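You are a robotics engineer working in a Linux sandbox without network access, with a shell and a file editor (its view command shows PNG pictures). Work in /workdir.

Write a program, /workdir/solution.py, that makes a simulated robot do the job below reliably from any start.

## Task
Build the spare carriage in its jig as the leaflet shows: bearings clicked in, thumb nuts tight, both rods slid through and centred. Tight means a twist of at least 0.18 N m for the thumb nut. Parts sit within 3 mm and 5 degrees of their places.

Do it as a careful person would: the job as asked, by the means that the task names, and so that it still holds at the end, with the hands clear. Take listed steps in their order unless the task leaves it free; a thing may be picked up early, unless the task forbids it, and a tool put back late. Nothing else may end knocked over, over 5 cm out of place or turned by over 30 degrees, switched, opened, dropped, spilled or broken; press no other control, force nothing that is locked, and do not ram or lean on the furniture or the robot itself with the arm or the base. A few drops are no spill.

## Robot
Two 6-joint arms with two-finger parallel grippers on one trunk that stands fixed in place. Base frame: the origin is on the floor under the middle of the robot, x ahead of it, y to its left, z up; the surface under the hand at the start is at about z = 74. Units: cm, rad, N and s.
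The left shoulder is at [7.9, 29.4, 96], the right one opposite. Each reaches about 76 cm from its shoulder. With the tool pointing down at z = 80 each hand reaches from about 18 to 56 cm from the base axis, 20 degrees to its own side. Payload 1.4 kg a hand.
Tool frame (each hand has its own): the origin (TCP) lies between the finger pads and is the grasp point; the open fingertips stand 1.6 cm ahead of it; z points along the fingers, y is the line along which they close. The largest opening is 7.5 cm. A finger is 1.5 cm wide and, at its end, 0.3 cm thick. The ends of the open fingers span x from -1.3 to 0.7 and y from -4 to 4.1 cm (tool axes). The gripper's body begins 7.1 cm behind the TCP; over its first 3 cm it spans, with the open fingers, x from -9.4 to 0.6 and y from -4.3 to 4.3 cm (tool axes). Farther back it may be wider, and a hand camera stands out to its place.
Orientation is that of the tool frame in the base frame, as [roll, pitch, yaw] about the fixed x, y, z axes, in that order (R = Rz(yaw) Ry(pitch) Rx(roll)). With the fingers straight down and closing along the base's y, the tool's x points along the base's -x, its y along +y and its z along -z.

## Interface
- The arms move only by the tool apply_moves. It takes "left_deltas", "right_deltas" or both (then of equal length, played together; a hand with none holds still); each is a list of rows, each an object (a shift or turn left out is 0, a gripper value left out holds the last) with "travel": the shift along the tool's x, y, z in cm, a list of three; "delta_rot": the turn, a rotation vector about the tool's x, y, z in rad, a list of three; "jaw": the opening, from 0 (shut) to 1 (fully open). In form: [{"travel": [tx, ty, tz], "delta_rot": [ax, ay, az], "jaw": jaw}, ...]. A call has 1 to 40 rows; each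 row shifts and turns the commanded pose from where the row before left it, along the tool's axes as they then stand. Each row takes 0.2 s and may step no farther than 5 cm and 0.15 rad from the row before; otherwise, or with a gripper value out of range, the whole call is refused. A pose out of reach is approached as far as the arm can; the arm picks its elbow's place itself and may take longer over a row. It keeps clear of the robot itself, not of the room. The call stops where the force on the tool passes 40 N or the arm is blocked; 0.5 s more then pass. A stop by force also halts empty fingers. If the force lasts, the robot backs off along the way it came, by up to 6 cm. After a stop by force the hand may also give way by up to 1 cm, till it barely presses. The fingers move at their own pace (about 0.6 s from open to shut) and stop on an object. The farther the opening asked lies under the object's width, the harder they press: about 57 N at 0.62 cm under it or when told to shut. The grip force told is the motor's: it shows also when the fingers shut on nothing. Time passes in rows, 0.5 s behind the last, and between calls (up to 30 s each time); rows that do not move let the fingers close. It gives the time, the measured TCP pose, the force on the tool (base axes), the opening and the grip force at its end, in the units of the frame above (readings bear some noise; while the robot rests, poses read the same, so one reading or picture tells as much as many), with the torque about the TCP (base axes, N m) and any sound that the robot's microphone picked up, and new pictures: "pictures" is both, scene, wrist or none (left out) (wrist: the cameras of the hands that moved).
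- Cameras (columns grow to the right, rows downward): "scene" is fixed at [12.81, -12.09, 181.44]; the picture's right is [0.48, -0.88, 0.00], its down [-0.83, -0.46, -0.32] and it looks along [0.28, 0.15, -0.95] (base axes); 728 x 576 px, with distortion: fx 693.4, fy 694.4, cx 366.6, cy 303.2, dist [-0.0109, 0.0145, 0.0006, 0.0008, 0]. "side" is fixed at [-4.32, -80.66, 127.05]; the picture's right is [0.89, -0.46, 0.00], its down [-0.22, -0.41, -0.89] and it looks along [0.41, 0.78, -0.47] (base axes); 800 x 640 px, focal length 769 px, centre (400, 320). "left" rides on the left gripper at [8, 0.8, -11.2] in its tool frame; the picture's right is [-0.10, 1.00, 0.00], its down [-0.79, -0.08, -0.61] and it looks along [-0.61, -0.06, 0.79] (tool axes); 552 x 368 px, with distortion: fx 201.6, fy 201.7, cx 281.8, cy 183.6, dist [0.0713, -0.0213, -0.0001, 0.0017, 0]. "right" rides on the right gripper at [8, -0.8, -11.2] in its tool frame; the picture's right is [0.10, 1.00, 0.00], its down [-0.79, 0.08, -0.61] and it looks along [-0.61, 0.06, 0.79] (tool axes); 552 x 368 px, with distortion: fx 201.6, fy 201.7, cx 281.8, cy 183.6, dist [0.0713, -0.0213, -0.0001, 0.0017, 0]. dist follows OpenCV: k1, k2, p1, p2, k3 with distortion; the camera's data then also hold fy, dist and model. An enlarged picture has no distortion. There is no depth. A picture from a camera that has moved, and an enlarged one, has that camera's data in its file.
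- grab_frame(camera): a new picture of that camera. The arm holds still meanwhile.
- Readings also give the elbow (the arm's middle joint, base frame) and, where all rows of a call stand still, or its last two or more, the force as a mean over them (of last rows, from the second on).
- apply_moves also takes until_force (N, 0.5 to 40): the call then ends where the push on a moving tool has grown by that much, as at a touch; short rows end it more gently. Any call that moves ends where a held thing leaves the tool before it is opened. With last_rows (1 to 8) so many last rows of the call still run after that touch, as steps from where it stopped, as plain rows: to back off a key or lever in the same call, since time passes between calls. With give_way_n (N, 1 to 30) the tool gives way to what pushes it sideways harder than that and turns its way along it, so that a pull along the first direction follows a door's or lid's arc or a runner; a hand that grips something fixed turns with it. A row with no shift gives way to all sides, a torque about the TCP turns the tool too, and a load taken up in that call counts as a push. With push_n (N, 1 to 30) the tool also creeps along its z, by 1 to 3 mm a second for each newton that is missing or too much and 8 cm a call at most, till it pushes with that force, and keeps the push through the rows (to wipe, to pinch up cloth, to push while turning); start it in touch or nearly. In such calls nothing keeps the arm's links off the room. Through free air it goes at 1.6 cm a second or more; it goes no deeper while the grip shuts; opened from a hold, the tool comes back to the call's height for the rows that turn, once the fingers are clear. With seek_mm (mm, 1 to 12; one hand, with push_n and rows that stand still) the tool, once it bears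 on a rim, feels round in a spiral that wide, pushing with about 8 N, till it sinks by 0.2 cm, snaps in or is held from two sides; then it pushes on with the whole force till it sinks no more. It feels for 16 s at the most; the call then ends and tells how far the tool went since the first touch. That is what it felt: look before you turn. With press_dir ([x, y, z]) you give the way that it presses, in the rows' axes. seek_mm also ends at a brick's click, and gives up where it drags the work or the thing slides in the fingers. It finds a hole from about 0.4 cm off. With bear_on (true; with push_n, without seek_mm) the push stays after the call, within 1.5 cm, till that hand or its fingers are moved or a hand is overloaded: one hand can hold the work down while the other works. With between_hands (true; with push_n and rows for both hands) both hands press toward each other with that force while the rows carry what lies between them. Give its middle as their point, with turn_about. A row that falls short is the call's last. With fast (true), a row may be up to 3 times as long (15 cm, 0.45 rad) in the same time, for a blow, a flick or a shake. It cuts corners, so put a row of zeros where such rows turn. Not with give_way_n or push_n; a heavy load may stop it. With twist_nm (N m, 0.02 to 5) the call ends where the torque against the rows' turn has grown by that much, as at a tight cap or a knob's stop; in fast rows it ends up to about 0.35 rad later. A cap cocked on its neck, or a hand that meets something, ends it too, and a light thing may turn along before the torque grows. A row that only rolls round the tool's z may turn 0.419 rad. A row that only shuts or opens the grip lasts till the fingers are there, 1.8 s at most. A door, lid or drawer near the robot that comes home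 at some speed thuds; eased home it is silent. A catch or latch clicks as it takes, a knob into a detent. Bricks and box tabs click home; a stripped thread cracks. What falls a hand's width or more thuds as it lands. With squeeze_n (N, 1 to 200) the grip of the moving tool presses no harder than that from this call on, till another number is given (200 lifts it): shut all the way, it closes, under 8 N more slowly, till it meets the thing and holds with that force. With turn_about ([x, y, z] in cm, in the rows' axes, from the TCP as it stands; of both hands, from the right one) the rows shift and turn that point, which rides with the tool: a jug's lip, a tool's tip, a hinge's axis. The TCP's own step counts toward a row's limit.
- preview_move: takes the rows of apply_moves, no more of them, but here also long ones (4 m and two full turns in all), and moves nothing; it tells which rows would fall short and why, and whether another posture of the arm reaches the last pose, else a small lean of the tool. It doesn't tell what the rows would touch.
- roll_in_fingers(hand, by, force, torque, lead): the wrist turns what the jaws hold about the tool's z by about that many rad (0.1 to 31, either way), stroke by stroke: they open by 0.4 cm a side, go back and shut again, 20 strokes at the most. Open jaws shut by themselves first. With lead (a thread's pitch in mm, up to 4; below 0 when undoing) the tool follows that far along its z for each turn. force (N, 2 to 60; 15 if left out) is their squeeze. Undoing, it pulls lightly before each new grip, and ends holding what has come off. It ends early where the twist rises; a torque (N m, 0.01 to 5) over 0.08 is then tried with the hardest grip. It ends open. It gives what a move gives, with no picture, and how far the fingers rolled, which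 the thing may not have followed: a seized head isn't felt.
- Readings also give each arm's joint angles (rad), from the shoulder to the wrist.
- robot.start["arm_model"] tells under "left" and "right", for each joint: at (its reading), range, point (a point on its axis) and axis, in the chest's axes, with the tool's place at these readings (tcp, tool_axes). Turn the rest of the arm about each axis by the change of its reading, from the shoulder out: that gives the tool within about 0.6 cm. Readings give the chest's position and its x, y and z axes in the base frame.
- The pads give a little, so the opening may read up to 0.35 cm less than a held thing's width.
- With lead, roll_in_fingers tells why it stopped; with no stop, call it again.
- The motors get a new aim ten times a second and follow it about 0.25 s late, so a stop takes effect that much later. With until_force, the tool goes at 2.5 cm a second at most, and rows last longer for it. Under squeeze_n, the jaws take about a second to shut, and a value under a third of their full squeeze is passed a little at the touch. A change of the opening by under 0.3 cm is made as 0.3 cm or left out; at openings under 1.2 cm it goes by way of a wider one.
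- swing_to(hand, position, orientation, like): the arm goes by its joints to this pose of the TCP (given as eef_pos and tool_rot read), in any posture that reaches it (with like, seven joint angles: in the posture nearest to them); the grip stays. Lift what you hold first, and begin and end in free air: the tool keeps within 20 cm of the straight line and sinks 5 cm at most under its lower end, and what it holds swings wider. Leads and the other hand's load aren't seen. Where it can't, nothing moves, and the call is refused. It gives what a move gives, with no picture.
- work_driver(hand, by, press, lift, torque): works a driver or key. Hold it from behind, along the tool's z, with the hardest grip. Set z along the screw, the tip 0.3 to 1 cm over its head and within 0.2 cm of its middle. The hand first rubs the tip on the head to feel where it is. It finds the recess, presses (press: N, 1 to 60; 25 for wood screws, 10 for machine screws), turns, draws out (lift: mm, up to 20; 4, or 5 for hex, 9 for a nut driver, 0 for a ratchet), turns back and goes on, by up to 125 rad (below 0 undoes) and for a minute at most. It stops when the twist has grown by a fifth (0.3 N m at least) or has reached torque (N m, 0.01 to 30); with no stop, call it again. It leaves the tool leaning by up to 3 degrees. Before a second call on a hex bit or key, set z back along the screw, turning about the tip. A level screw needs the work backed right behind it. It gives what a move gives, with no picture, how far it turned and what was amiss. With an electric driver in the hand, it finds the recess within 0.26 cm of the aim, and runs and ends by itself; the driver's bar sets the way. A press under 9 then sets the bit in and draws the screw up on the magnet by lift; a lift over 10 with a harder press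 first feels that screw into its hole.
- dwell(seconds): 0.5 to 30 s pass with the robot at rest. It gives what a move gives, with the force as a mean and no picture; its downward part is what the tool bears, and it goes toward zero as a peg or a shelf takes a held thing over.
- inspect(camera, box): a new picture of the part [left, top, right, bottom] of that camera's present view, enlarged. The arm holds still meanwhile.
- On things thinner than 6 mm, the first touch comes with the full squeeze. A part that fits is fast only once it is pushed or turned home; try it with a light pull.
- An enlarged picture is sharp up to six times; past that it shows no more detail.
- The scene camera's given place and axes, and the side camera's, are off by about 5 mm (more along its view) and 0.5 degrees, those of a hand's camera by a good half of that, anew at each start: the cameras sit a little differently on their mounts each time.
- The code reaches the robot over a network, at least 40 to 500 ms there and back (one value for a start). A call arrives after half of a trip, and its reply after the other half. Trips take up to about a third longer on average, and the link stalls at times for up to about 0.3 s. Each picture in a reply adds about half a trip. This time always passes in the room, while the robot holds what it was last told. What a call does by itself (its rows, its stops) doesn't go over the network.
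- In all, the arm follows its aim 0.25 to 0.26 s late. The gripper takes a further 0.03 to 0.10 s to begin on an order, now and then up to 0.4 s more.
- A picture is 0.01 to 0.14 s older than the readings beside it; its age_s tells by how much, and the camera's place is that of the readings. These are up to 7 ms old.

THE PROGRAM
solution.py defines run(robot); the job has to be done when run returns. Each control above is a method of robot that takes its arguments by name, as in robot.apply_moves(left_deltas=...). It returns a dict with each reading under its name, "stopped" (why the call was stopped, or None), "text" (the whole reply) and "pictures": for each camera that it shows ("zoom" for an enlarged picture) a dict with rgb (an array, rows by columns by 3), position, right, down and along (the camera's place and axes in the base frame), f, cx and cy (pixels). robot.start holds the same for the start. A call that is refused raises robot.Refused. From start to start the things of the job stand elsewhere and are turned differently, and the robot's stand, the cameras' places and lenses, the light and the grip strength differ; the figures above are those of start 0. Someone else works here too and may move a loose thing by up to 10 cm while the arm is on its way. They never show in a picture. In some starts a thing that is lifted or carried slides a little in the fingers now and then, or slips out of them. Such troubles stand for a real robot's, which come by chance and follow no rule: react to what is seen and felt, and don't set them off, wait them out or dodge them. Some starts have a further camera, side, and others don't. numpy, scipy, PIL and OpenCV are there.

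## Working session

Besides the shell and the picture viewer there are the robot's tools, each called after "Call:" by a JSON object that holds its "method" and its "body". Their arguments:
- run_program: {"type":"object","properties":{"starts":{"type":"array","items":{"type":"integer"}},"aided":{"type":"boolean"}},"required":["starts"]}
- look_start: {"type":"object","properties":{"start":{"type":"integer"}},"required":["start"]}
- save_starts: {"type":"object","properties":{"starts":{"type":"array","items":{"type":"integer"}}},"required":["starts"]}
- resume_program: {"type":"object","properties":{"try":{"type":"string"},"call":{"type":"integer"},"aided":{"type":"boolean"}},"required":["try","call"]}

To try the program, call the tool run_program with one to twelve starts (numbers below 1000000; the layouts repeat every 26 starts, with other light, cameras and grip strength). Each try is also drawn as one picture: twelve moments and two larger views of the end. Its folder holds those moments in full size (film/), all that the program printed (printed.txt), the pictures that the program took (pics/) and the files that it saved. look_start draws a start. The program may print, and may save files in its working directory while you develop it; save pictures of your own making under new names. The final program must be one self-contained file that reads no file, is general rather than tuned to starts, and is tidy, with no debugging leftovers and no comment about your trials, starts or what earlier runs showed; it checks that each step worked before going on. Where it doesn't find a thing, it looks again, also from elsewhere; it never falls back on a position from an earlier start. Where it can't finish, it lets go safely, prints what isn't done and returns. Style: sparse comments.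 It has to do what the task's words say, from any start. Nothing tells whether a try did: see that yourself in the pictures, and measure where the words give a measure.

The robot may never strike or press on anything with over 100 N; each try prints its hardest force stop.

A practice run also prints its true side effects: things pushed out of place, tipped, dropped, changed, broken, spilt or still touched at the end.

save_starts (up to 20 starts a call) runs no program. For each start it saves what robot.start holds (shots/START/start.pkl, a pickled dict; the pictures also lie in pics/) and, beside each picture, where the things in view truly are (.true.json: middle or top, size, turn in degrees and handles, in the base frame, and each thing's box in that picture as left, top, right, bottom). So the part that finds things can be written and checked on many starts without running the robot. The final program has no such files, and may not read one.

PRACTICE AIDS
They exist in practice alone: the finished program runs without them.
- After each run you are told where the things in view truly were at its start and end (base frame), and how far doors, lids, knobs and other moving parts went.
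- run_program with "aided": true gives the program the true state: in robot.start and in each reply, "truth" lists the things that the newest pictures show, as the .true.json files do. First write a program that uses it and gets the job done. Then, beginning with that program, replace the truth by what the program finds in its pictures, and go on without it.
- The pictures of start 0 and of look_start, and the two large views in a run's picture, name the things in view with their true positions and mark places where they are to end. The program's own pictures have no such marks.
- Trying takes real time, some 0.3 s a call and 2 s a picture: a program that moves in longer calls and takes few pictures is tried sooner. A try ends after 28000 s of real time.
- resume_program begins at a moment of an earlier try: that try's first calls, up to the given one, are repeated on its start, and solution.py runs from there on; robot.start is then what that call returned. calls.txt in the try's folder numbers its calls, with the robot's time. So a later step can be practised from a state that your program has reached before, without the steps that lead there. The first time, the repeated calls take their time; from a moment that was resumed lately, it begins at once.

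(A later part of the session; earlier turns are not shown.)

```bash
cd /workdir && cat src/f_plan.py src/g_bench.py
```

```text
# ---------------------------------------------------------------- planning

TILTS = np.r_[-30:45:5, 44, 47, 50, 52] * RAD
CLEAR = 0.1


class Hull:
    """Several convex solids, each grown by a margin."""

    def __init__(self, solids, margins):
        self.normals = np.vstack([s.normals for s in solids]).T
        self.offsets = np.concatenate([s.offsets + m for s, m in zip(solids, margins)])
        self.starts = np.cumsum([0] + [len(s.offsets) for s in solids[:-1]])

    def distance(self, points):
        return np.maximum.reduceat(points @ self.normals - self.offsets, self.starts, 1).min(1)


class Hand:
    """The gripper with its wrist and camera, for keeping clear of things."""

    def __init__(self, sign, width):
        across = lambda side, y0, y1: Solid(*[[(x, y, z) for x, z in side] for y in (y0, y1)], DARK)
        solids = finger_solids(width)[:4] + [
            across([(0.6, -4.5), (-6.5, -4.5), (-9.5, -5), (-9.5, -6), (0.6, -6)], -width / 2 - 2.4, width / 2 + 2.4),
            prism(oblong(-4.45, 0, 5.05, max(4.3, width / 2 + 2.8)), -8.7, -6, DARK),
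            cylinder(2.9, -19, -8.7, DARK, n=8, x=-4.4),
            prism(oblong(-7.5, 0, 6, 3.3), -20, -14, DARK),
            prism(oblong(3, 0.4 * sign, 5, 0.9), -12.9, -11.7, DARK),
            across([(8.9, -11), (10.2, -12.3), (8.6, -13.9), (7, -12.3)], 0.8 * sign - 1.2, 0.8 * sign + 1.2)]
        margins = [0, 0.1, 0, 0.1, 0.3, 0.4, 0.8, 1.0, 0.4, 0.35]
        self.hull = Hull(solids, margins)
        self.corners = np.vstack([s.corners for s in solids])
        self.margins = np.repeat(margins, [len(s.corners) for s in solids])


hand_of = functools.lru_cache(None)(Hand)


class Room:
    """What the hand has to keep clear of."""

    def __init__(self, things):
        self.points = np.vstack([t.pose(t.kind.points) for t in things])
        slabs = [s.placed(t.pose) for t in things for s in t.kind.slabs]
        self.slabs = Hull(slabs, [0.0] * len(slabs))
        self.tree = spatial.cKDTree(self.points)

    def distance(self, points):
        return min(self.gap(points).min(), self.tree.query(points)[0].min())

    def gap(self, points):
        return np.minimum(points[:, 2] - TABLE, self.slabs.distance(points))

    def clearance(self, arm, tool, width):
        hand = hand_of(arm.sign, round(width, 1))
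        least = np.min(self.gap(tool(hand.corners)) - hand.margins)
        if least > 0:
            local = (self.points - tool.p) @ tool.R
            near = (np.abs(local[:, 1]) < 8) & (np.abs(local[:, 0] + 1.5) < 14) & (np.abs(local[:, 2] + 9) < 13)
            least = min(least, hand.hull.distance(local[near]).min(initial=9))
        return least

    def ease(self, arm, tool, widths, clear=CLEAR):
        """How well the arm can take up this pose from above; None if it can't."""
        q, spare = arm.solve(tool)
        if spare < 0.12 or arm.solve(tool.moved(4 * UP))[1] < 0.05:
            return None
        least = 9
        for pose, width in [(tool, w) for w in widths] + [(tool.moved(1.2 * UP), widths[0])]:
            least = min(least, self.clearance(arm, pose, width))
            if least < clear:
                return None
        return (min(least, 0.6) / 0.6 + 0.8 * math.sqrt(min(spare, 2.5) / 2.5)
                - 0.3 * math.acos(min(1, -tool.R[2, 2])) - 0.1 * abs(q[5]))


class Grip:
    """A way to take a thing: the tool's pose, the thing's pose in the tool, and its width."""

    def __init__(self, tool, hold, width, cost=0.0):
        self.tool, self.hold, self.width, self.cost = tool, hold, width, cost
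        self.key = tuple(np.round(np.r_[hold.R[:, 2] * 12, hold.p * 4]).astype(int))


def pinch(R, centre, depth):
    """The tool's pose with its fingers' lowest corner this far below a point between them."""
    anchor = vec(0.5 * np.clip(-R[2, 0] / 0.64, -1, 1), 0, 1.49)
    lowest = min(R[2] @ vec(x, 0, 1.49) for x in (FRONT, -0.65))
    return Pose(R, vec(*(centre - R @ anchor)[:2], centre[2] - depth - lowest))


def small_grips(part):
    kind, centre, axis = part.kind, part.pose.p, part.pose.R[:, 2]
    upright = abs(axis[2]) > 0.995
    if upright:
        axis = np.sign(axis[2]) * UP
    if kind is not NUT and axis[2] < 0:
        axis = -axis
    below = min(kind.extent(axis), 1.0) - 0.3
    for yaw in (0 if upright else math.atan2(axis[1], axis[0])) + np.arange(36) * 10 * RAD:
        for tilt in TILTS:
            R = tool_axes(yaw, tilt)
            local = R.T @ axis
            skew = math.asin(min(1, abs(local[1])))
            if skew < (12 if abs(axis[2]) > 0.5 else 31) * RAD:
                tool, width, local = pinch(R, centre, below), 2 * kind.radius, unit(local * (1, 0, 1))
            elif skew > 78 * RAD and kind is BEARING:
                tool, width, local, skew = pinch(R, centre, 0.25), 2 * kind.half, vec(0, 1, 0), math.pi / 2 - skew
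            else:
                continue
            if kind is not NUT and local[2] > 0:
                local = -local
            grip = Grip(tool, Pose(about(local), tool.inv()(centre)), width, 1.5 * skew)
            grip.span = width * math.cos(skew) + 2 * (kind.half + kind.radius - width / 2) * math.sin(skew)
            yield grip


def cover_grips(cover):
    for yaw, tilt, roll in itertools.product((90, -90), range(0, 55, 5), (0, 6, -6, 11, -11)):
        R = cover.pose.R @ rot(roll * RAD * vec(0, 1, 0)) @ tool_axes(yaw * RAD, tilt * RAD)
        for y in (0, -1.8, 1.8, -5.2, 5.2):
            depth = min(0.65 + 2.5 * abs(roll) * RAD, cover.pose.p[2] - TABLE - 0.12 - 2.9 * abs(roll) * RAD)
            tool = pinch(R, cover.pose([0, y, 0]), depth)
            grip = Grip(tool, tool.inv() @ cover.pose, 5.0, 0.05 * abs(y) + 0.04 * abs(roll))
            grip.span, grip.key = 5.0, (yaw, tilt, roll, y)
            yield grip


def rod_grips(rod):
    for sign, tilt, lean, ahead in itertools.product((1, -1), (25, 30, 35), range(-48, 49, 8), (12.0, 13.5)):
        axis = sign * rod.pose.R[:, 2]
        R = rot(lean * RAD * axis) @ tool_axes(math.atan2(axis[1], axis[0]), tilt * RAD)
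        depth = min(0.9, rod.pose.p[2] - TABLE - 0.12)
        tool = pinch(R, rod.pose.p + (10 - ahead) * axis, depth)
        tool = tool.moved(R[:, 1] * tool.inv()(rod.pose.p)[1])
        cost = 0.03 * (35 - tilt) + 0.004 * abs(lean) + 0.1 * (ahead - 12)
        grip = Grip(tool, Pose(about(R.T @ axis), tool.inv()(rod.pose.p)), 0.8, cost)
        grip.span, grip.key = 0.8, (tilt, ahead)
        yield grip


def nut_grip(centre, heading, tilt):
    return pinch(tool_axes(heading, tilt), centre, 0.2)


def grips(thing):
    return {COVER: cover_grips, ROD: rod_grips}.get(thing.kind, small_grips)(thing)


def seatings(kind, place):
    """The poses in which a thing fills its place."""
    if kind is COVER:
        return [place, place @ Pose(rot(math.pi * UP))]
    flips = (0,) if kind is NUT else (0, math.pi)
    return [place @ Pose(rot([flip, 0, 0]) @ rot(spin * UP)) for flip in flips for spin in np.arange(0, 360, 6) * RAD]


def best(choices):
    """Of (merit, ...) tuples, the best one that has a merit."""
    return max((c for c in choices if c[0] is not None), key=lambda c: c[0], default=None)


# ---------------------------------------------------------------- moving about and looking

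TILES = ([20, 0, 296, 184], [256, 0, 532, 184])
# Poses to look from, for the left arm and mirrored for the right: x, y, z, heading, tilt.
VIEWS = [(30, 35, 100, 0, 0), (30, 12, 100, -15, 0), (52, 22, 102, -5, 20)]
MORE_VIEWS = [(40, 42, 100, 15, 10), (42, 4, 98, -30, 15), (24, 24, 97, -10, -5), (55, 36, 102, 8, 25)]
JIG_VIEWS = [(44, 10, 98, 0, 10), (44, -4, 98, -15, 20), (36, 18, 99, 0, 0), (52, 16, 100, 0, 20)]
PARKED = (26, 48, 98, 35, 5)


def footprint(centre, radius, height=1.0):
    return np.vstack([ring(radius, z, 12) for z in (-height, height)]) + centre


class Bench:
    """The two arms, and what is known of the things on the table."""

    def __init__(self, robot):
        self.arms = self.right, self.left = Arm(robot, "right"), Arm(robot, "left")
        self.things = [Thing(PLATFORM, Pose(p=TABLE * UP))]
        self.jig = self.table = self.busy = None

    def room(self, *without):
        return Room([t for t in self.things if t not in without])

    def loose(self, *kinds):
        return [t for t in self.things if t.kind in kinds and not t.mounted]

    def raised(self, arm, q, height):
        J = arm.kin.jacobian(q)
        out = unit((arm.pose(q).p - arm.kin.base) * (1, 1, 0))
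        step = np.linalg.solve(np.array([out @ J[:3, 1:3], J[2, 1:3]]) + [[0, -6], [0, 0]], [-0.3 * height, height])
        return np.clip(q + np.r_[0, step, 0, 0, 0], LIMITS[:, 0] + 0.04, LIMITS[:, 1] - 0.04)

    def travel(self, arm, pose, jaw=None):
        """Goes to a pose in free air, rising on the way as far as is needed to clear things."""
        if self.busy not in (None, arm):
            self.park(self.busy)
        self.busy = arm
        if norm(pose.p - arm.pose().p) > 12:
            arm.trim = Pose()
        room, start, goal = self.room(arm.held), arm.links(), arm.solve(pose)[0]
        width = max(arm.width, jaw or 0)

        def clearance(q):
            tool = arm.pose(q)
            load = room.distance((tool @ arm.hold)(arm.held.kind.points)) if arm.held else 9
            return min(room.clearance(arm, tool, width), load)

        enough, routes = min(2.0, 0.8 * clearance(start), 0.8 * clearance(goal)), []
        for height in (0, 3, 6, 10, 15):
            stops = [start, self.raised(arm, start, height), self.raised(arm, goal, height), goal] if height else [start, goal]
            least = min(clearance(q) for a, b in zip(stops, stops[1:]) for q in arm.sweep(a, b, 1.5))
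            routes.append((least, [q for a, b in zip(stops, stops[1:]) for q in arm.sweep(a, b)]))
            if least >= enough:
                break
        if jaw is not None:
            arm.jaw = min(jaw, OPENING)
        note('travel', arm.side, pose.p, 'rise', height, 'least', float(best(routes)[0]))  #DBG
        arm.glide(best(routes)[1], rest=2)

    def visit(self, arm, view, jaw=None):
        x, y, z, heading, tilt = view
        pose = Pose(tool_axes(arm.sign * heading * RAD, tilt * RAD), [x, arm.sign * y, z])
        while arm.solve(pose)[1] < 0.2 and pose.p[2] > 92:
            pose = pose.moved(-UP)
        self.travel(arm, pose, jaw)

    def park(self, arm):
        self.busy = arm
        self.visit(arm, PARKED)
        self.busy = None

    def rise(self, arm, height, step=1.5):
        here = arm.pose()
        while height > 1 and arm.solve(here.moved(height * UP))[1] < 0.03:
            height -= 1
        arm.move(here.moved(height * UP), step, free=False)

    def assembly(self):
        """The carriage as far as it is built."""
        return PLATE + [s.placed(self.jig.inv() @ t.pose) for t in self.things if t.mounted for s in t.kind.solids]

    def occluders(self, arm, pic):
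        return [pic.hand] + ([(arm.held.kind.solids, arm.eye.inv() @ arm.hold)] if arm.held else [])

    def sight(self, arm, pics=None):
        """Fits the jig in a picture, and corrects the arm's model by it."""
        pics = pics or [arm.look_at(self.jig(footprint(-UP, 11)))]
        pose, _, spread = arm.expect(self.jig)
        doubt, solids, others = math.sqrt(max(np.linalg.eigvalsh(spread[:2, :2]))), STAND + self.assembly(), self.occluders(arm, pics[0])
        span = int(np.clip(pics[0].f / max(pose.p[2], 5) * (2.5 * doubt + 0.6), 12, 120))
        start = slide(pics[0], solids, pose, others, span, turns=np.arange(-2, 3) * 0.035 if doubt > 1 else (0.0,))
        firm = np.linalg.inv(4 * spread + np.linalg.inv(stiffness(0.5, 0.015)))
        fit = Fit(pics, solids, start, firm, others, prior=pose, reaches=(10, 7, 4, 2.5))
        note('sight', arm.side, 'doubt', doubt, 'sup', fit.support, fit.count, twist(pose, fit.pose) * [1, 1, 1, 57, 57, 57]); snap('sight', fit, pics)  #DBG
        if fit.support < 0.6 or fit.count < 100:
            return False
        arm.learn(self.jig, fit)
        arm.anchor(self.jig, fit.pose)
        return True

    def glimpse(self, arm, pic):
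        """Corrects the hand's place by a part of the jig that a picture happens to show."""
        pose, scale = pic.pose.inv() @ self.jig, pic.f / norm(self.jig.p - pic.pose.p)
        fit = Fit([pic], STAND + self.assembly(), pose, stiffness(vec(0.4, 0.4, 0.15), 0.002, pic.pose.R.T), [pic.hand],
                  reaches=(0.6 * scale, 0.25 * scale, 5, 2.5))
        note('glimpse', fit.support, fit.count, twist(self.jig, pic.pose @ fit.pose)[:3]); snap('glimpse', fit, [pic])  #DBG
        if fit.support > 0.6 and fit.count > 80:
            arm.anchor(self.jig, fit.pose)
            pic.pose = arm.camera()

    def locate_jig(self):
        arm = self.right
        for view in JIG_VIEWS:
            self.visit(arm, view, 0.0)
            pic = arm.look([115, 0, 437, 215])
            fit = find_jig(pic)
            note('jig', fit.support, fit.count); snap('jig', fit, [pic])  #DBG
            if fit.support > 0.62 and fit.count > 150:
                seen = pic.pose @ fit.pose
                self.jig = Pose(rot(wrap(math.atan2(seen.R[1, 0], seen.R[0, 0]), math.pi) * UP), vec(*seen.p[:2], DECK))
                if seen.R[:, 0] @ self.jig.R[:, 0] < 0:
                    fit.pose = fit.pose @ Pose(rot(math.pi * UP))
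                arm.learn(self.jig, fit)
                self.things += [Thing(HOLDER, self.jig), Thing(CARRIAGE, self.jig)]
                return
        raise Stuck("the jig was not found")

    def calibrate(self, arm):
        """Looks at the jig from several sides, to learn how the arm's readings err."""
        out = unit((self.jig.p - arm.kin.base) * (1, 1, 0))
        seen = 0
        for turn, tilt, height, aside in ((0, 15, 18, 0), (35, 20, 13, 0), (-35, 30, 9, 0), (0, 45, 8, 0),
                                          (-20, 10, 12, 14), (20, 25, 16, 6), (0, 30, 14, -4), (-15, 20, 18, 4)):
            pose = Pose(tool_axes(math.atan2(out[1], out[0]) + arm.sign * turn * RAD, tilt * RAD),
                        self.jig.p + height * UP - 0.6 * height * math.tan(tilt * RAD) * out + vec(-1, arm.sign * aside, 0))
            for _ in range(10):
                if arm.solve(pose)[1] > 0.5:
                    self.travel(arm, pose)
                    seen += self.sight(arm)
                    break
                pose = pose.moved(-2 * out)
            if seen == 5:
                return
        if seen < 3:
            raise Stuck("the " + arm.side + " hand's camera did not find the jig")

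    def scan(self, arm, views):
        pics = []
        for view in views:
            self.visit(arm, view, 0.0)
            pics += [arm.look(tile) for tile in TILES]
        return pics

    def survey(self):
        for arm in self.arms:
            if not arm.find_fingers():
                self.visit(arm, VIEWS[0])
                arm.find_fingers()
        self.park(self.left)
        self.locate_jig()
        pics = []
        for arm in self.arms:
            self.calibrate(arm)
            pics += self.scan(arm, VIEWS[::-1])
        if not self.find_fixtures(pics):
            pics += self.scan(self.left, MORE_VIEWS) + self.scan(self.right, MORE_VIEWS)
            if not self.find_fixtures(pics):
                raise Stuck("the cover or the rods were not found")
        self.list_parts(pics)

    def find_fixtures(self, pics):
        self.table = find_table(pics)
        found = [Thing(HOLDER, self.jig)]
        for kind, z, hx, hy in ((BOARD, 0.8, 7, 10), (COVER_REST, 1.9, 2.5, 6.2), (ROD_REST, 0.8, 4, 6)):
            merit, pose = find_slab(pics, TABLE + z, hx, hy, found)
            found.append(Thing(kind, pose.moved(-z * UP), merit))
        merit, pose = find_leaflet(pics)
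        found.append(Thing(LEAFLET, pose, merit))
        _, board, cover_rest, rod_rest, leaflet = found
        note('fixtures', [(t.kind.name, round(float(t.merit), 2), t.pose.p[:2]) for t in found])  #DBG
        if min(cover_rest.merit, rod_rest.merit) < 0.65:
            return False
        self.things += [t for t in found[1:] if t.merit > 0.5] + [Thing(COVER, cover_rest.pose.moved(1.65 * UP), 2)]
        self.things += [Thing(ROD, rod_rest.pose @ Pose(about(vec(0, 1, 0)), [x, 0, 2]), 2) for x in (2.2, -2.2)]
        return True

    def list_parts(self, pics):
        sightings = [(t, pic, norm(t.pose.p - pic.pose.p)) for pic in pics for t in PartFinder(pic, self.things, self.table, 0.8).parts()]
        kept = []
        for thing, pic, distance in sorted(sightings, key=lambda s: 0.012 * s[2] - s[0].merit):
            if all(other is pic or norm(thing.pose.p - t.pose.p) > 0.5 + 0.06 * distance for t, other in kept):
                kept.append((thing, pic))
        found = [self.at_rest(t) for t, _ in kept]
        self.things = [t for t in self.things if t not in self.loose(*WANTED)] + found
        for t in found: note('part', t.kind.name, t.pose.p, t.pose.R[:, 2], float(t.merit))  #DBG

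    def at_rest(self, part):
        """Sets a fitted part upright or level, and on what is under it, where it is nearly so."""
        axis = part.pose.R[:, 2]
        if abs(axis[2]) > 0.997 or abs(axis[2]) < 0.07:
            resting = unit(axis * ((0, 0, 1) if abs(axis[2]) > 0.5 else (1, 1, 0)))
            part.pose, axis = part.pose.turned(swing(axis, resting)), resting
        lift = floor_at(self.things, part.pose.p) + part.kind.extent(axis) - part.pose.p[2]
        part.pose = part.pose.moved(lift * (lift > -0.55) * UP)
        return part

    def refit(self, pic, thing, shift=0.4):
        """Corrects the place of a flat thing that stands on the table or on its rest."""
        firm = stiffness(vec(shift, shift, 0.15), vec(0.004, 0.004, 0.03), pic.pose.R.T)
        pose, scale = pic.pose.inv() @ thing.pose, pic.f / norm(thing.pose.p - pic.pose.p)
        fit = Fit([pic], thing.kind.solids, pose, firm, [pic.hand], reaches=(0.7 * scale, 0.3 * scale, 5, 2.5))
        note('refit', thing.kind.name, fit.support, fit.count, (pic.pose @ fit.pose).p - thing.pose.p); snap('refit', fit, [pic])  #DBG
        if fit.support > 0.5 and fit.count > 40:
            seen = pic.pose @ fit.pose
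            thing.pose = Pose(rot(rotvec(seen.R)[2] * UP), vec(*seen.p[:2], thing.pose.p[2]))

    def look_around(self, arm, centre, radius):
        """Brings the parts near a place up to date; gives those that were seen."""
        pic = arm.look_at(footprint(centre, radius))
        if norm(centre - self.jig.p) < 14:
            self.glimpse(arm, pic)
        for thing in self.loose(BOARD, COVER):
            if np.linalg.norm(thing.pose(thing.kind.points) - centre, axis=1).min() < 5:
                self.refit(pic, thing)
        finder = PartFinder(pic, self.things, self.table)
        found = [self.at_rest(t) for t in finder.parts() if norm(t.pose.p - centre) < 2 * radius]
        for thing in self.loose(*WANTED):
            if finder.shows(thing.pose.p) and norm(thing.pose.p - centre) < radius or any(
                    norm(thing.pose.p - t.pose.p) < 1.6 for t in found):
                self.things.remove(thing)
        self.things += found
        for t in found: note('  seen', t.kind.name, t.pose.p, t.pose.R[:, 2], np.round(t.info, 2)); snap('seen', t.fit, [pic])  #DBG
        return found

    def measure(self, arm, part):
        """Fits a loose thing in a close picture; its size tells how high the hand is."""
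        kind, small = part.kind, part.kind in WANTED
        pic = arm.look_at(footprint(part.pose.p, 2.0) if small else part.pose(1.15 * kind.points))
        pose, others = pic.pose.inv() @ part.pose, [pic.hand]
        scale = pic.f / norm(pose.p)
        firm = stiffness(0.4, 0.12) if small else stiffness(vec(0.6, 0.6, 0.2), vec(0.01, 0.01, 0.05), pic.pose.R.T)
        reaches = (max(0.2 * scale, 6), max(0.08 * scale, 4), 3, 2.5)
        starts = pose, slide(pic, kind.solids, pose, others, int((0.8 if small else 1.2) * scale))
        fit = max((Fit([pic], kind.solids, start, firm, others, reaches) for start in starts), key=lambda f: f.support)
        seen = pic.pose @ fit.pose
        note('measure', kind.name, fit.support, fit.count, seen.p - part.pose.p, seen.R[:, 2]); snap('measure', fit, [pic])  #DBG
        if fit.support < 0.5 or fit.count < 30:
            return False
        if small:
            part.pose = seen
            self.at_rest(part)
        else:
            part.pose = Pose(rot(rotvec(seen.R @ part.pose.R.T)[2] * UP) @ part.pose.R, vec(*seen.p[:2], part.pose.p[2]))
        arm.trim = arm.trim.moved(part.pose.p - seen.p)
        return True

    def measure_held(self, arm, pics=None):
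        """Fits the held thing between the fingers."""
        kind, tool = arm.held.kind, arm.eye.inv()
        pics = pics or [arm.look_at((arm.pose() @ arm.hold)(kind.points * 1.15))]
        pitch = 0.15 if kind in WANTED else 0.04
        firm, scale = stiffness(vec(0.2, 0.05, 0.2), vec(0.03, pitch, 0.03), tool.R), pics[0].f / 14
        reaches, fits = (max(0.15 * scale, 6), max(0.06 * scale, 4), 3, 2.5), []
        turns = (0,) if kind is BEARING and abs(arm.hold.R[1, 2]) > 0.9 else (0, 2 * pitch, -2 * pitch)
        for turn, x, z in itertools.product(turns, (0, -0.35, 0.35), (0, 0.35, -0.3)):
            start = tool @ arm.hold.moved([x, 0, z]).turned([0, turn, 0])
            fits.append(Fit(pics, kind.solids, start, firm, [pics[0].hand], reaches))
            if fits[0].support > 0.6 or fits[-1].support > 0.8:
                break
        fit = max(fits, key=lambda f: f.support * min(f.count, 60) + 5 * (f is fits[0]))
        note('held', kind.name, fit.support, fit.count, len(fits), twist(arm.hold, arm.eye @ fit.pose) * [1, 1, 1, 57, 57, 57], 'w', float(arm.width)); snap('held', fit, pics)  #DBG
        if fit.support > 0.45 and fit.count > 25:
            arm.hold = arm.eye @ fit.pose
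```

```bash
cd /workdir && cat src/h_job.py
```

```text
# ---------------------------------------------------------------- the job

ALONG = about(vec(0, 1, 0))
# The leaflet's steps, in the carriage's axes.
STEPS = ([(BEARING, Pose(ALONG, clip)) for clip in CLIPS]
         + [(IDLER, Pose(p=[x, y, 1.0])) for x, y, _ in PINS]
         + [(SPACER, Pose(p=[x, y, 1.0])) for x, y, _ in STUDS]
         + [(COVER, Pose(p=[0, 0, 2.25]))]
         + [(NUT, Pose(p=[x, y, 3.15])) for x, y, _ in STUDS]
         + [(ROD, Pose(ALONG, [x, 0, 1.05])) for x in (4.2, -4.2)])
# How far from its seat a part first meets its guide, and how it is held (N).
ENTRY = {BEARING: 0.6, IDLER: 1.6, SPACER: 3.6, COVER: 1.6, NUT: 1.1, ROD: 14.8}
ROD_SHORT = 6.2      # a rod is let go so far before its seat, and taken anew farther back
SQUEEZE = {BEARING: 200, IDLER: 25, SPACER: 25, COVER: 40, NUT: 40, ROD: 200}


def stations(kind, seat):
    """The poses through which the hand has to take a part at its seat."""
    if kind is ROD:
        return [seat @ Pose(p=-back * UP) for back in (ROD_SHORT, 11, ENTRY[ROD] + 1.5)]
    if kind is NUT:
        return [seat.moved(ENTRY[NUT] * UP).turned(turn * UP) for turn in (0, -0.9)]
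    return [seat.moved((0 if kind is BEARING else 0.3) * UP)]


class Job(Bench):
    def placing(self, arm, room, kind, hold, width, place):
        """The best of the poses in which a thing held so can be brought to its place."""
        choices, back = [], hold.inv()
        for seat in seatings(kind, place):
            if (seat.R @ back.R)[2, 2] < -0.5:
                eases = []
                for station in stations(kind, seat):
                    eases.append(room.ease(arm, station @ back, (width + 0.65, width), 0.04 if kind is BEARING else CLEAR))
                    if eases[-1] is None:
                        break
                else:
                    choices.append((min(eases), seat))
        return best(choices)

    def free_spots(self, room, place):
        """Bare places on the table, handy for the arm that is nearest to the place."""
        base = min((arm.kin.base for arm in self.arms), key=lambda b: norm(b - place.p))
        points = grid(TABLE + 0.8, 1.5, (24, -40, 62, 46)).reshape(-1, 3)
        flat = spatial.cKDTree(room.points[room.points[:, 2] < TABLE + 8, :2])
        free = np.minimum(flat.query(points[:, :2])[0], inset(self.table, points) - 2) * (room.slabs.distance(points - 0.5 * UP) > 0)
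        merit = 0.4 * np.minimum(free, 5) - 0.05 * np.abs(np.linalg.norm((points - base)[:, :2], axis=1) - 46)
        merit -= 0.02 * np.abs(points[:, 1] - 0.3 * base[1])
        spots = []
        for i in np.argsort(-merit):
            if free[i] > 2.6 and len(spots) < 12 and all(norm(points[i] - p) > 5 for _, p in spots):
                spots.append((merit[i], points[i]))
        return spots

    def staging(self, arm, room, kind, hold, width, spots):
        """The best way to set a small part down so that it comes to rest as it is needed."""
        attitudes = []
        for yaw, tilt in itertools.product(np.arange(24) * 15 * RAD, TILTS):
            R = tool_axes(yaw, tilt)
            axis = R @ hold.R[:, 2]
            if kind is BEARING:
                lean, skew = math.asin(min(1, abs(axis[2]))), math.acos(min(1, abs(unit(axis * (1, 1, 0)) @ self.jig.R[:, 1])))
            else:
                lean, skew = math.acos(np.clip(axis[2] if kind is NUT else abs(axis[2]), -1, 1)), 0.0
            fingers = min(R[2] @ (vec(x, 0, 1.49) - hold.p) for x in (FRONT, -0.65))
            drop = max(0.03, 0.15 - fingers - kind.extent(axis))
            if lean < (22 if kind is SPACER else 32) * RAD and skew < 40 * RAD and drop < 0.6:
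                attitudes.append((3 * lean + skew + 2 * drop, R, kind.extent(axis) + drop))
        found = None
        for cost, R, height in sorted(attitudes, key=lambda a: a[0]):
            for merit, spot in spots:
                if found and 1.6 + merit - cost < found[0]:
                    break
                tool = Pose(R, vec(*spot[:2], TABLE + height) - R @ hold.p)
                ease = room.ease(arm, tool, (width + 1.0,))
                if ease is not None and (not found or ease + merit - cost > found[0]):
                    found = ease + merit - cost, tool
        return found

    def choose(self, thing, place, arms, near=None):
        """The best grip: one that serves for the place as well, else one to set the thing down with."""
        room, options = self.room(thing), {}
        for grip in grips(thing):
            for arm in arms:
                ease = room.ease(arm, grip.tool, (grip.span + 0.7, grip.width))
                if ease is not None:
                    merit = ease - grip.cost - (0.8 * near.gap(grip.tool)[1] if near else 0)
                    options[arm, grip.key] = best([(merit, arm, grip), options.get((arm, grip.key), (None,))])
        options = sorted(options.values(), key=lambda o: -o[0])
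        spots = self.free_spots(room, place)
        for direct in (True, False) if thing.kind in WANTED else (True,):
            found = None
            for merit, arm, grip in options:
                if found and merit + (1.3 if direct else 2.8) < found[0]:
                    break
                then = (self.placing(arm, room, thing.kind, grip.hold, grip.width, place) if direct else
                        self.staging(arm, room, thing.kind, grip.hold, grip.width, spots))
                if then and (not found or merit + then[0] > found[0]):
                    found = merit + then[0], arm, grip, direct
            if found:
                return found
        return None

    def opening(self, arm, thing, grip):
        room = self.room(thing)
        return next((grip.span + more for more in (1.8, 1.4, 1.0) if room.clearance(arm, grip.tool, grip.span + more) > 0.25),
                    grip.span + 0.7)

    def pick(self, thing, place):
        """Takes the thing up; gives the arm that holds it, or None after a look that changed the plan."""
        plan = self.choose(thing, place, self.arms)
        if not plan:
            raise Stuck("the " + thing.kind.name + " can't be reached")
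        _, arm, grip, direct = plan
        for _ in range(3):
            note('plan', thing.kind.name, thing.pose.p, arm.side, 'direct', direct, 'merit', float(plan[0]), 'z', grip.tool.R[:, 2], 'y', grip.tool.R[:, 1], grip.key)  #DBG
            hover = next((grip.tool.moved(h * UP) for h in (6, 5) if arm.solve(grip.tool.moved(h * UP))[1] > 0.05), grip.tool.moved(4 * UP))
            self.travel(arm, hover, grip.span + 1.8)
            thing = self.find_again(arm, thing)
            plan = thing and self.choose(thing, place, [arm], grip.tool)
            if not plan:
                return None
            before, (_, arm, grip, direct) = grip, plan
            shift, turn = before.tool.gap(grip.tool)
            if shift < 2.5 and turn < 0.4:
                break
        arm.jaw = self.opening(arm, thing, grip)
        arm.move(grip.tool.moved(3.2 * UP), 1.5)
        arm.move(grip.tool.moved(2.2 * UP))
        before = thing.pose
        if not self.measure(arm, thing):
            self.rise(arm, 4)
            return None
        tool = grip.tool.moved(thing.pose.p - before.p)
        long = 1 if thing.kind is COVER else 2
        if abs(before.R[2, long]) < 0.9:
            tool = tool.turned(swing(before.R[:, long], thing.pose.R[:, long])[2] * UP, thing.pose.p)
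        arm.move(tool.moved(1.6 * UP))
        arm.settle(tool.moved(1.5 * UP), TIP, 0.12, 3)
        arm.move(tool, 0.5, free=False)
        arm.settle(tool, TIP, 0.15, 2)
        note('at grip', arm.miss(tool, grip.hold.p))  #DBG
        arm.shut(SQUEEZE[thing.kind])
        note('shut', float(arm.width), 'of', float(grip.width))  #DBG
        if not -0.6 < arm.width - grip.width < 0.15:
            arm.open(grip.span + 1.0)
            self.rise(arm, 5)
            return None
        arm.held, arm.gripped = thing, arm.width
        arm.hold = Pose(grip.hold.R, arm.pose().inv()(thing.pose.p) * (1, 0, 1))
        self.rise(arm, 4.5, 1.0)
        self.measure_held(arm)
        return arm

    def find_again(self, arm, thing):
        """Looks for the thing at its place and then around it; it may have been moved."""
        if thing.kind not in WANTED:
            self.look_around(arm, thing.pose.p, 7)
            return thing if self.measure(arm, thing) else None
        for radius in (5, 13):
            found = [t for t in self.look_around(arm, thing.pose.p, radius) if t.kind is thing.kind]
            near = min(found, key=lambda t: norm(t.pose.p - thing.pose.p), default=None)
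            if near and (radius > 5 or norm(near.pose.p - thing.pose.p) < 2.5):
                return near
        if thing in self.things:
            self.things.remove(thing)
        return None

    def let_go(self, arm, more=0.7):
        thing = arm.held
        thing.pose = arm.pose() @ arm.hold
        arm.open(arm.width + more + 0.2)
        return thing

    def set_down(self, arm, place):
        thing, room = arm.held, self.room(arm.held)
        found = self.staging(arm, room, thing.kind, arm.hold, arm.width, self.free_spots(room, place))
        if not found:
            raise Stuck("there is no place to set the " + thing.kind.name + " down")
        tool = found[1]
        note('stage', tool.p, (tool @ arm.hold).R[:, 2])  #DBG
        self.travel(arm, tool.moved(4 * UP))
        arm.move(tool.moved(0.8 * UP))
        self.touch(arm, tool, 0.5)
        self.let_go(arm, 1.0)
        self.rise(arm, 5)
        axis = thing.pose.R[:, 2]
        axis = unit(axis * (1, 1, 0)) if thing.kind is BEARING else UP
        thing.pose = Pose(about(axis), vec(*thing.pose.p[:2], TABLE + thing.kind.extent(axis)))

    def touch(self, arm, tool, beyond):
        """Lowers the tool to a pose, and on by up to so far till it is held up."""
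        for depth in np.arange(0, beyond + 0.01, 0.25):
            arm.move(tool.moved(-depth * UP), 0.4, free=False)
            short = -arm.miss(tool.moved(-depth * UP), arm.hold.p)[2]
            note('touch', float(depth), float(short))  #DBG
            if short > 0.15:
                return

    def fetch(self, kind, place):
        """Ends with a part of this kind in a hand that can bring it to the place."""
        for _ in range(10):
            lacking = {**WANTED, COVER: 1, ROD: 2}[kind] - sum(t.kind is kind and t.mounted for t in self.things)
            things = sorted(self.loose(kind), key=lambda t: -t.merit)[:lacking]
            if not things:
                self.search(kind)
                continue
            arm = self.pick(min(things, key=lambda t: norm(t.pose.p - place.p)), place)
            if arm:
                found = self.placing(arm, self.room(arm.held), kind, arm.hold, arm.width + 0.1, place)
                if found:
                    return arm, found[1]
                self.set_down(arm, place)
        raise Stuck("no " + kind.name + " could be fetched")

    def search(self, kind):
        for views in (VIEWS, MORE_VIEWS):
            self.list_parts(self.scan(self.left, views) + self.scan(self.right, views))
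            if self.loose(kind):
                return
        raise Stuck("no " + kind.name + " was found")

    def aligned(self, arm, seat):
        """The tool's pose with the held thing at its seat, turned no more than that needs."""
        held = arm.pose() @ arm.hold
        if arm.held.kind is not COVER:
            axis = held.R[:, 2]
            seat = Pose(rot(swing(axis, seat.R[:, 2] * np.sign(axis @ seat.R[:, 2]))) @ held.R, seat.p)
        return seat @ arm.hold.inv()

    def register(self, arm, seat, near):
        """Measures the held thing and the carriage from where the hand stands; near: the points that matter."""
        close, wide = arm.look_at(near), arm.look_at(self.jig(footprint(0 * UP, 7.5)))
        if arm.held.kind is ROD:
            self.measure_held(arm, [close, arm.look_at((arm.pose() @ arm.hold)(ROD.points))])
        else:
            self.measure_held(arm, [close])
        pose = arm.camera().inv() @ self.jig
        fit = Fit([wide, close], self.assembly(), pose, stiffness(0.25, 0.006), self.occluders(arm, close) + [(STAND, pose)],
                  reaches=(9, 5, 2.5))
        note('register', fit.support, fit.count, (arm.camera() @ fit.pose)(self.jig.inv()(seat.p)) - seat.p, twist(self.jig, arm.camera() @ fit.pose)[3:] * 57); snap('reg', fit, [wide, close])  #DBG
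        if fit.support > 0.55:
            arm.anchor(self.jig, fit.pose)
        return fit.support > 0.55

    def line_up(self, arm, seat):
        """Brings the held thing just above its guide; gives the tool's pose with the thing seated."""
        kind = arm.held.kind
        entry = ENTRY[kind]
        self.travel(arm, seat.moved((3.5 + max(entry, 1.6)) * UP) @ arm.hold.inv())
        self.sight(arm)
        tool = self.aligned(arm, seat)
        arm.move(tool.moved((entry + 0.9) * UP), 1.0)
        for _ in range(3):
            held = arm.pose() @ arm.hold
            self.register(arm, seat, np.vstack([held(kind.points * 1.15), footprint(seat.p + (entry - 1) * UP, 1.2, 0.6)]))
            tool = self.aligned(arm, seat)
            miss = arm.miss(tool.moved((entry + 0.9) * UP), arm.hold.p)
            note('line up', miss)  #DBG
            arm.move(tool.moved((entry + 0.5) * UP), 0.5)
            if norm(miss[:2]) < 0.35:
                return tool
        return tool

    def foot(self, arm):
        """The held thing's lowest middle point, in the tool's axes."""
        kind = arm.held.kind
        return arm.hold.p - arm.pose().R[2] * (kind.radius if kind is BEARING else kind.half)

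    def height(self, arm, tool):
        return -arm.miss(tool, self.foot(arm))[2]

    def lay_in(self, arm, seat):
        tool = self.line_up(arm, seat)
        arm.settle(tool.moved(0.9 * UP), arm.hold.p, 0.1, 3)
        arm.move(tool.moved(0.05 * UP), 0.3, free=False)
        note('on clip', arm.miss(tool, arm.hold.p))  #DBG

    def click(self, thing, arm):
        """Presses a bearing home with the shut fingertips, till it snaps."""
        room, seat, point = self.room(thing), thing.pose, vec(0.3, 0, 2.27)
        choices = []
        for other, yaw, tilt in itertools.product(self.arms, (0, -15, 15, -30, 30), TILTS[TILTS > 0]):
            R = self.jig.R @ tool_axes(yaw * RAD, tilt)
            tool = Pose(R, seat.p - R @ point)
            ease = room.ease(other, tool, (0.0,))
            if ease is not None:
                far = norm(seat.p - other.kin.base)
                choices.append((ease - 0.5 * tilt - 0.01 * abs(yaw) - 0.5 * (other is not arm) - 0.2 * max(0, far - 54), other, tool))
        _, other, tool = best(choices)
        note('click', other.side, math.degrees(math.acos(-tool.R[2, 2])), float(norm(seat.p - other.kin.base)))  #DBG
        self.travel(other, tool.moved(3.5 * UP), 0.0)
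        self.sight(other)
        other.move(tool.moved(0.8 * UP))
        other.settle(tool.moved(0.7 * UP), point, 0.1, 3)
        other.move(tool.moved(0.1 * UP), 0.3, free=False)
        other.heard = ""
        try:
            for force in (6, 14, 16, 18, 20, 22, 24, 26, 28):
                other.press(force * other.easiest(-UP, 12 * RAD), 3)
                note('press', force, other.heard, other.miss(tool, point), other.reply[other.side + '_ft_force'], np.round(other.aim - other.q, 3).tolist())  #DBG
                if "snap" in other.heard:
                    break
        except Setback:
            pass
        other.press(0 * UP, 3)
        self.rise(other, 4)
        return "snap" in other.heard

    def slip_on(self, arm, seat):
        """Lowers a bored thing over its pin or studs; where it stands on their tips, tries a little aside."""
        tool, entry = self.line_up(arm, seat), ENTRY[arm.held.kind]
        foot, depth = self.foot(arm), min(0.8, entry - 0.3)
        out = unit(arm.camera().R[:, 2] * (1, 1, 0))
        for ahead, aside in ((0, 0), (0, 0), (0.13, 0), (-0.13, 0), (0, 0.12), (0, -0.12), (0.26, 0), (-0.26, 0)):
            aim = tool.moved(ahead * out + aside * cross(UP, out))
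            arm.settle(aim.moved((entry + 0.3) * UP), foot, 0.05)
            note('lined', arm.miss(aim.moved((entry + 0.3) * UP), foot))  #DBG
            arm.move(aim.moved((entry - depth) * UP), 0.25, free=False)
            note('entering', (ahead, aside), arm.miss(aim.moved((entry - depth) * UP), foot))  #DBG
            if self.height(arm, tool) < entry - 0.45:
                arm.move(Pose(arm.pose().R, vec(*arm.pose().p[:2], tool.p[2] + 0.2)), 0.5, free=False)
                note('down', arm.miss(tool, foot))  #DBG
                return True
            self.register(arm, seat, (arm.pose() @ arm.hold)(arm.held.kind.points * 1.3))  #DBG
            note('  stands', arm.miss(self.aligned(arm, seat).moved(entry * UP), self.foot(arm)))  #DBG
            arm.move(aim.moved((entry + 0.9) * UP), 0.5, free=False)
            arm.move(aim.moved((entry + 0.4) * UP), 0.5)
        return False

    def seated(self, arm, thing, seat):
        """Looks whether a thing that was let go sits at its seat."""
        pic = arm.look_at(seat(thing.kind.points * 1.3))
        pose = pic.pose.inv() @ seat
        others = [pic.hand, (self.assembly(), pic.pose.inv() @ self.jig)]
        scale = pic.f / pose.p[2]
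        fit = Fit([pic], thing.kind.solids, pose, stiffness(vec(0.1, 0.1, 0.3), 0.05, pic.pose.R.T), others,
                  reaches=(0.25 * scale, 0.1 * scale, 3, 2.5))
        note('seated', fit.support, fit.count, twist(seat, pic.pose @ fit.pose) * [1, 1, 1, 57, 57, 57]); snap('seated', fit, [pic])  #DBG
        return True

    def turning(self, room, arm, centres):
        """The tilt and the range of headings that give the longest clockwise stroke on a nut."""
        out = centres[0] - arm.kin.base
        headings, choices = math.atan2(out[1], out[0]) + np.arange(100, -101, -10) * RAD, []
        for tilt in np.arange(0, 46, 5) * RAD:
            free = [all(room.ease(arm, nut_grip(c, heading, tilt), (3.6,), 0.25) is not None
                        and arm.solve(nut_grip(c, heading, tilt))[1] > 0.4 for c in centres) for heading in headings]
            runs, n = ndimage.label(free)
            for k in range(n):
                span = headings[runs == k + 1]
                choices.append((span[0] - span[-1] - 1.5 * tilt, arm, tilt, span[0], span[-1]))
        return best(choices)

    def turn(self, arm, centre, angle, **options):
        """Turns the gripped nut about its stud, bearing down on it all the while."""
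        start, n = arm.pose(), math.ceil(abs(angle) / 0.1) + 2
        goals = [arm.solve(start.turned(angle * s * s * (3 - 2 * s) * UP, centre))[0] for s in np.arange(1, n + 1) / n]
        try:
            arm.glide(goals, -3.0 * UP, push=True, **options)
        except Setback:
            pass
        done = twist(start, arm.pose())
        note('turn', float(angle), 'did', done[3:], 'at', arm.pose()(start.inv()(centre)) - centre, np.round(arm.aim - arm.q - arm.load, 3).tolist(), arm.reply[arm.side + '_moment'], float(arm.width))  #DBG

    def nut_height(self, arm, nut):
        pic = arm.look_at(footprint(nut.pose.p - 0.3 * UP, 2.2, 1.3))
        pose, scale = pic.pose.inv() @ nut.pose, pic.f / norm(nut.pose.p - pic.pose.p)
        fit = Fit([pic], NUT.solids, pose, stiffness(vec(0.1, 0.1, 0.3), 0.03, pic.pose.R.T), [pic.hand],
                  reaches=(0.25 * scale, 0.1 * scale, 3, 2.5))
        seen = pic.pose @ fit.pose
        note('nut', fit.support, fit.count, self.jig.inv()(seen.p), seen.R[:, 2]); snap('nut', fit, [pic])  #DBG
        return seen

    def screw_on(self, arm, seat):
        tool, entry = self.line_up(arm, seat), ENTRY[NUT]
        foot = self.foot(arm)
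        arm.settle(tool.moved((entry + 0.3) * UP), foot, 0.05)
        arm.move(tool.moved((entry - 0.3) * UP), 0.25, free=False)
        note('on stud', arm.miss(tool.moved(entry * UP), foot))  #DBG
        self.register(arm, seat, (arm.pose() @ arm.hold)(NUT.points * 1.3))  #DBG
        note('  stands', arm.miss(self.aligned(arm, seat).moved(entry * UP), self.foot(arm)))  #DBG
        self.turn(arm, seat.p, -0.9)
        self.register(arm, seat, (arm.pose() @ arm.hold)(NUT.points * 1.3))  #DBG
        note('  stands', arm.miss(self.aligned(arm, seat).moved(entry * UP), self.foot(arm)))  #DBG
        arm.press(0 * UP, 2)
        nut = self.let_go(arm, 0.8)
        nut.pose = Pose(seat.R, vec(*seat.p[:2], nut.pose.p[2]))
        self.rise(arm, 3)
        checkpoint(self, 'nut on', arm=arm.side, seat=seat, nut=nut)  #DBG
        self.run_down(arm, nut, seat)
        return nut

    def run_down(self, arm, nut, seat, strokes=6):
        room = self.room(nut, *[t for t in self.things if t.kind is CARRIAGE])
        plans = [self.turning(room, a, [seat.p, nut.pose.p]) for a in self.arms]
        _, arm, tilt, first, last = best([(p[0] + 0.4 * (p[1] is arm), *p[1:]) for p in plans if p])
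        note('strokes', arm.side, math.degrees(tilt), math.degrees(first), math.degrees(last))  #DBG
        self.travel(arm, nut_grip(nut.pose.p, first, tilt).moved(4 * UP), 3.8)
        self.sight(arm)
        arm.move(nut_grip(nut.pose.p, first, tilt).moved(1.5 * UP))
        for _ in range(strokes):
            seen = self.nut_height(arm, nut)
            nut.pose = Pose(seat.R, vec(*seat.p[:2], seen.p[2]))
            tool = nut_grip(nut.pose.p, first, tilt)
            arm.settle(tool, TIP, 0.15, 2) if arm.pose().gap(tool)[0] < 0.6 else arm.move(tool, 0.5)
            note('regrip', arm.miss(tool, TIP))  #DBG
            arm.shut(25)
            self.turn(arm, nut.pose.p, last - first, twist_nm=0.3)
            arm.press(0 * UP, 2)
            arm.open(3.8)
            arm.glide([arm.solve(nut_grip(nut.pose.p, last + (first - last) * s * s * (3 - 2 * s), tilt))[0]
                       for s in np.linspace(0, 1, math.ceil((first - last) / 0.1) + 2)])
        self.nut_height(arm, nut)

    def thread(self, arm, seat):
        """Slides the held rod through the first bearing and into the second."""
        axis = seat.R[:, 2]
        mouth, at = seat.p - 4.8 * axis, lambda depth: self.aligned(arm, seat).moved((depth - ENTRY[ROD]) * axis)
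        self.travel(arm, seat.moved(-(ENTRY[ROD] + 3) * axis + 5 * UP) @ arm.hold.inv())
        self.sight(arm)
        arm.move(at(-3), 1.0)
        arm.move(at(-1.2), 0.6)
        for _ in range(2):
            self.register(arm, seat, footprint(mouth - 0.5 * axis, 1.6))
            tip = arm.hold([0, 0, 10])
            note('line up', arm.miss(at(-1.2), tip), twist(arm.pose(), at(-1.2))[3:] * 57)  #DBG
            arm.settle(at(-0.7), tip, 0.05)
        side = cross(axis, UP)
        for up, aside in ((0, 0), (0, 0), (0.12, 0), (-0.12, 0), (0, 0.12), (0, -0.12), (0.24, 0), (-0.24, 0)):
            shift = up * UP + aside * side
            arm.settle(at(-0.5).moved(shift), tip, 0.05)
            note('lined', arm.miss(at(-0.5).moved(shift), tip))  #DBG
            arm.move(at(1.3).moved(shift), 0.3, free=False)
            note('entering', (up, aside), arm.miss(at(1.3), tip))  #DBG
            arm.look_at(footprint(mouth, 1.6))  #DBG
            if arm.miss(at(1.3), tip) @ axis < 0.6:
                break
            arm.move(at(-1.2), 0.5, free=False)
            arm.move(at(-0.6), 0.5)
        else:
            return False
        for depth in (4, 6.5, ENTRY[ROD] - ROD_SHORT):
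            arm.move(at(depth), 0.5, free=False)
            note('sliding', depth, arm.miss(at(depth), tip), np.round(arm.aim - arm.q, 3).tolist())  #DBG
        return True

    def mount(self, kind, place):
        arm, seat = self.fetch(kind, place)
        checkpoint(self, 'held', arm=arm.side, seat=seat)  #DBG
        self.fit_in(arm, seat)

    def fit_in(self, arm, seat):
        thing, kind = arm.held, arm.held.kind
        if kind is NUT:
            self.screw_on(arm, seat)
        else:
            {BEARING: self.lay_in, ROD: self.thread}.get(kind, self.slip_on)(arm, seat)
            self.let_go(arm)
        self.rise(arm, 4, 1.0)
        self.seated(arm, thing, seat if kind is not ROD else thing.pose)
        thing.pose, thing.mounted = seat if kind is not ROD else thing.pose, True
        if kind is BEARING:
            self.click(thing, arm)

    def build(self):
        if not self.jig:
            self.survey()
        for kind, pose in STEPS:
            place = self.jig @ pose
            if not any(t.mounted and t.kind is kind and norm(t.pose.p - place.p) < (7 if kind is ROD else 1) for t in self.things):
                checkpoint(self, kind.name)  #DBG
                self.mount(kind, place)
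        checkpoint(self, 'end')  #DBG
```

```bash
cd /workdir && ls runs/016_start1092 runs/016_start1092/* | head -60; cat runs/016_start1092/printed.txt | tail -20; tail -5 runs/016_start1092/calls.txt | cut -c1-300
```

```text
runs/016_start1092/calls.txt
runs/016_start1092/film.png
runs/016_start1092/log.pkl
runs/016_start1092/log.txt
runs/016_start1092/printed.txt
runs/016_start1092/solution.py

runs/016_start1092:
calls.txt
film
film.png
log.pkl
log.txt
pics
printed.txt
solution.py

runs/016_start1092/film:
00_0s.png
01_28s.png
02_57s.png
03_110s.png
04_141s.png
05_182s.png
06_231s.png
07_291s.png
08_382s.png
09_543s.png
10_680s.png
11_832s.png

runs/016_start1092/pics:
253_zoom.json
253_zoom.png
257_zoom.json
257_zoom.png
260_zoom.json
260_zoom.png
271_zoom.json
271_zoom.png
281_zoom.json
281_zoom.png
290_zoom.json
290_zoom.png
299_zoom.json
299_zoom.png
308_zoom.json
308_zoom.png
316_zoom.json
316_zoom.png
325_zoom.json
325_zoom.png
346_zoom.json
346_zoom.png
365_zoom.json
365_zoom.png
387_zoom.json
387_zoom.png
409_zoom.json
409_zoom.png
421 826.6 s apply_moves
422 827.9 s apply_moves
423 829.4 s apply_moves
424 831.5 s apply_moves
425 831.7 s inspect
```

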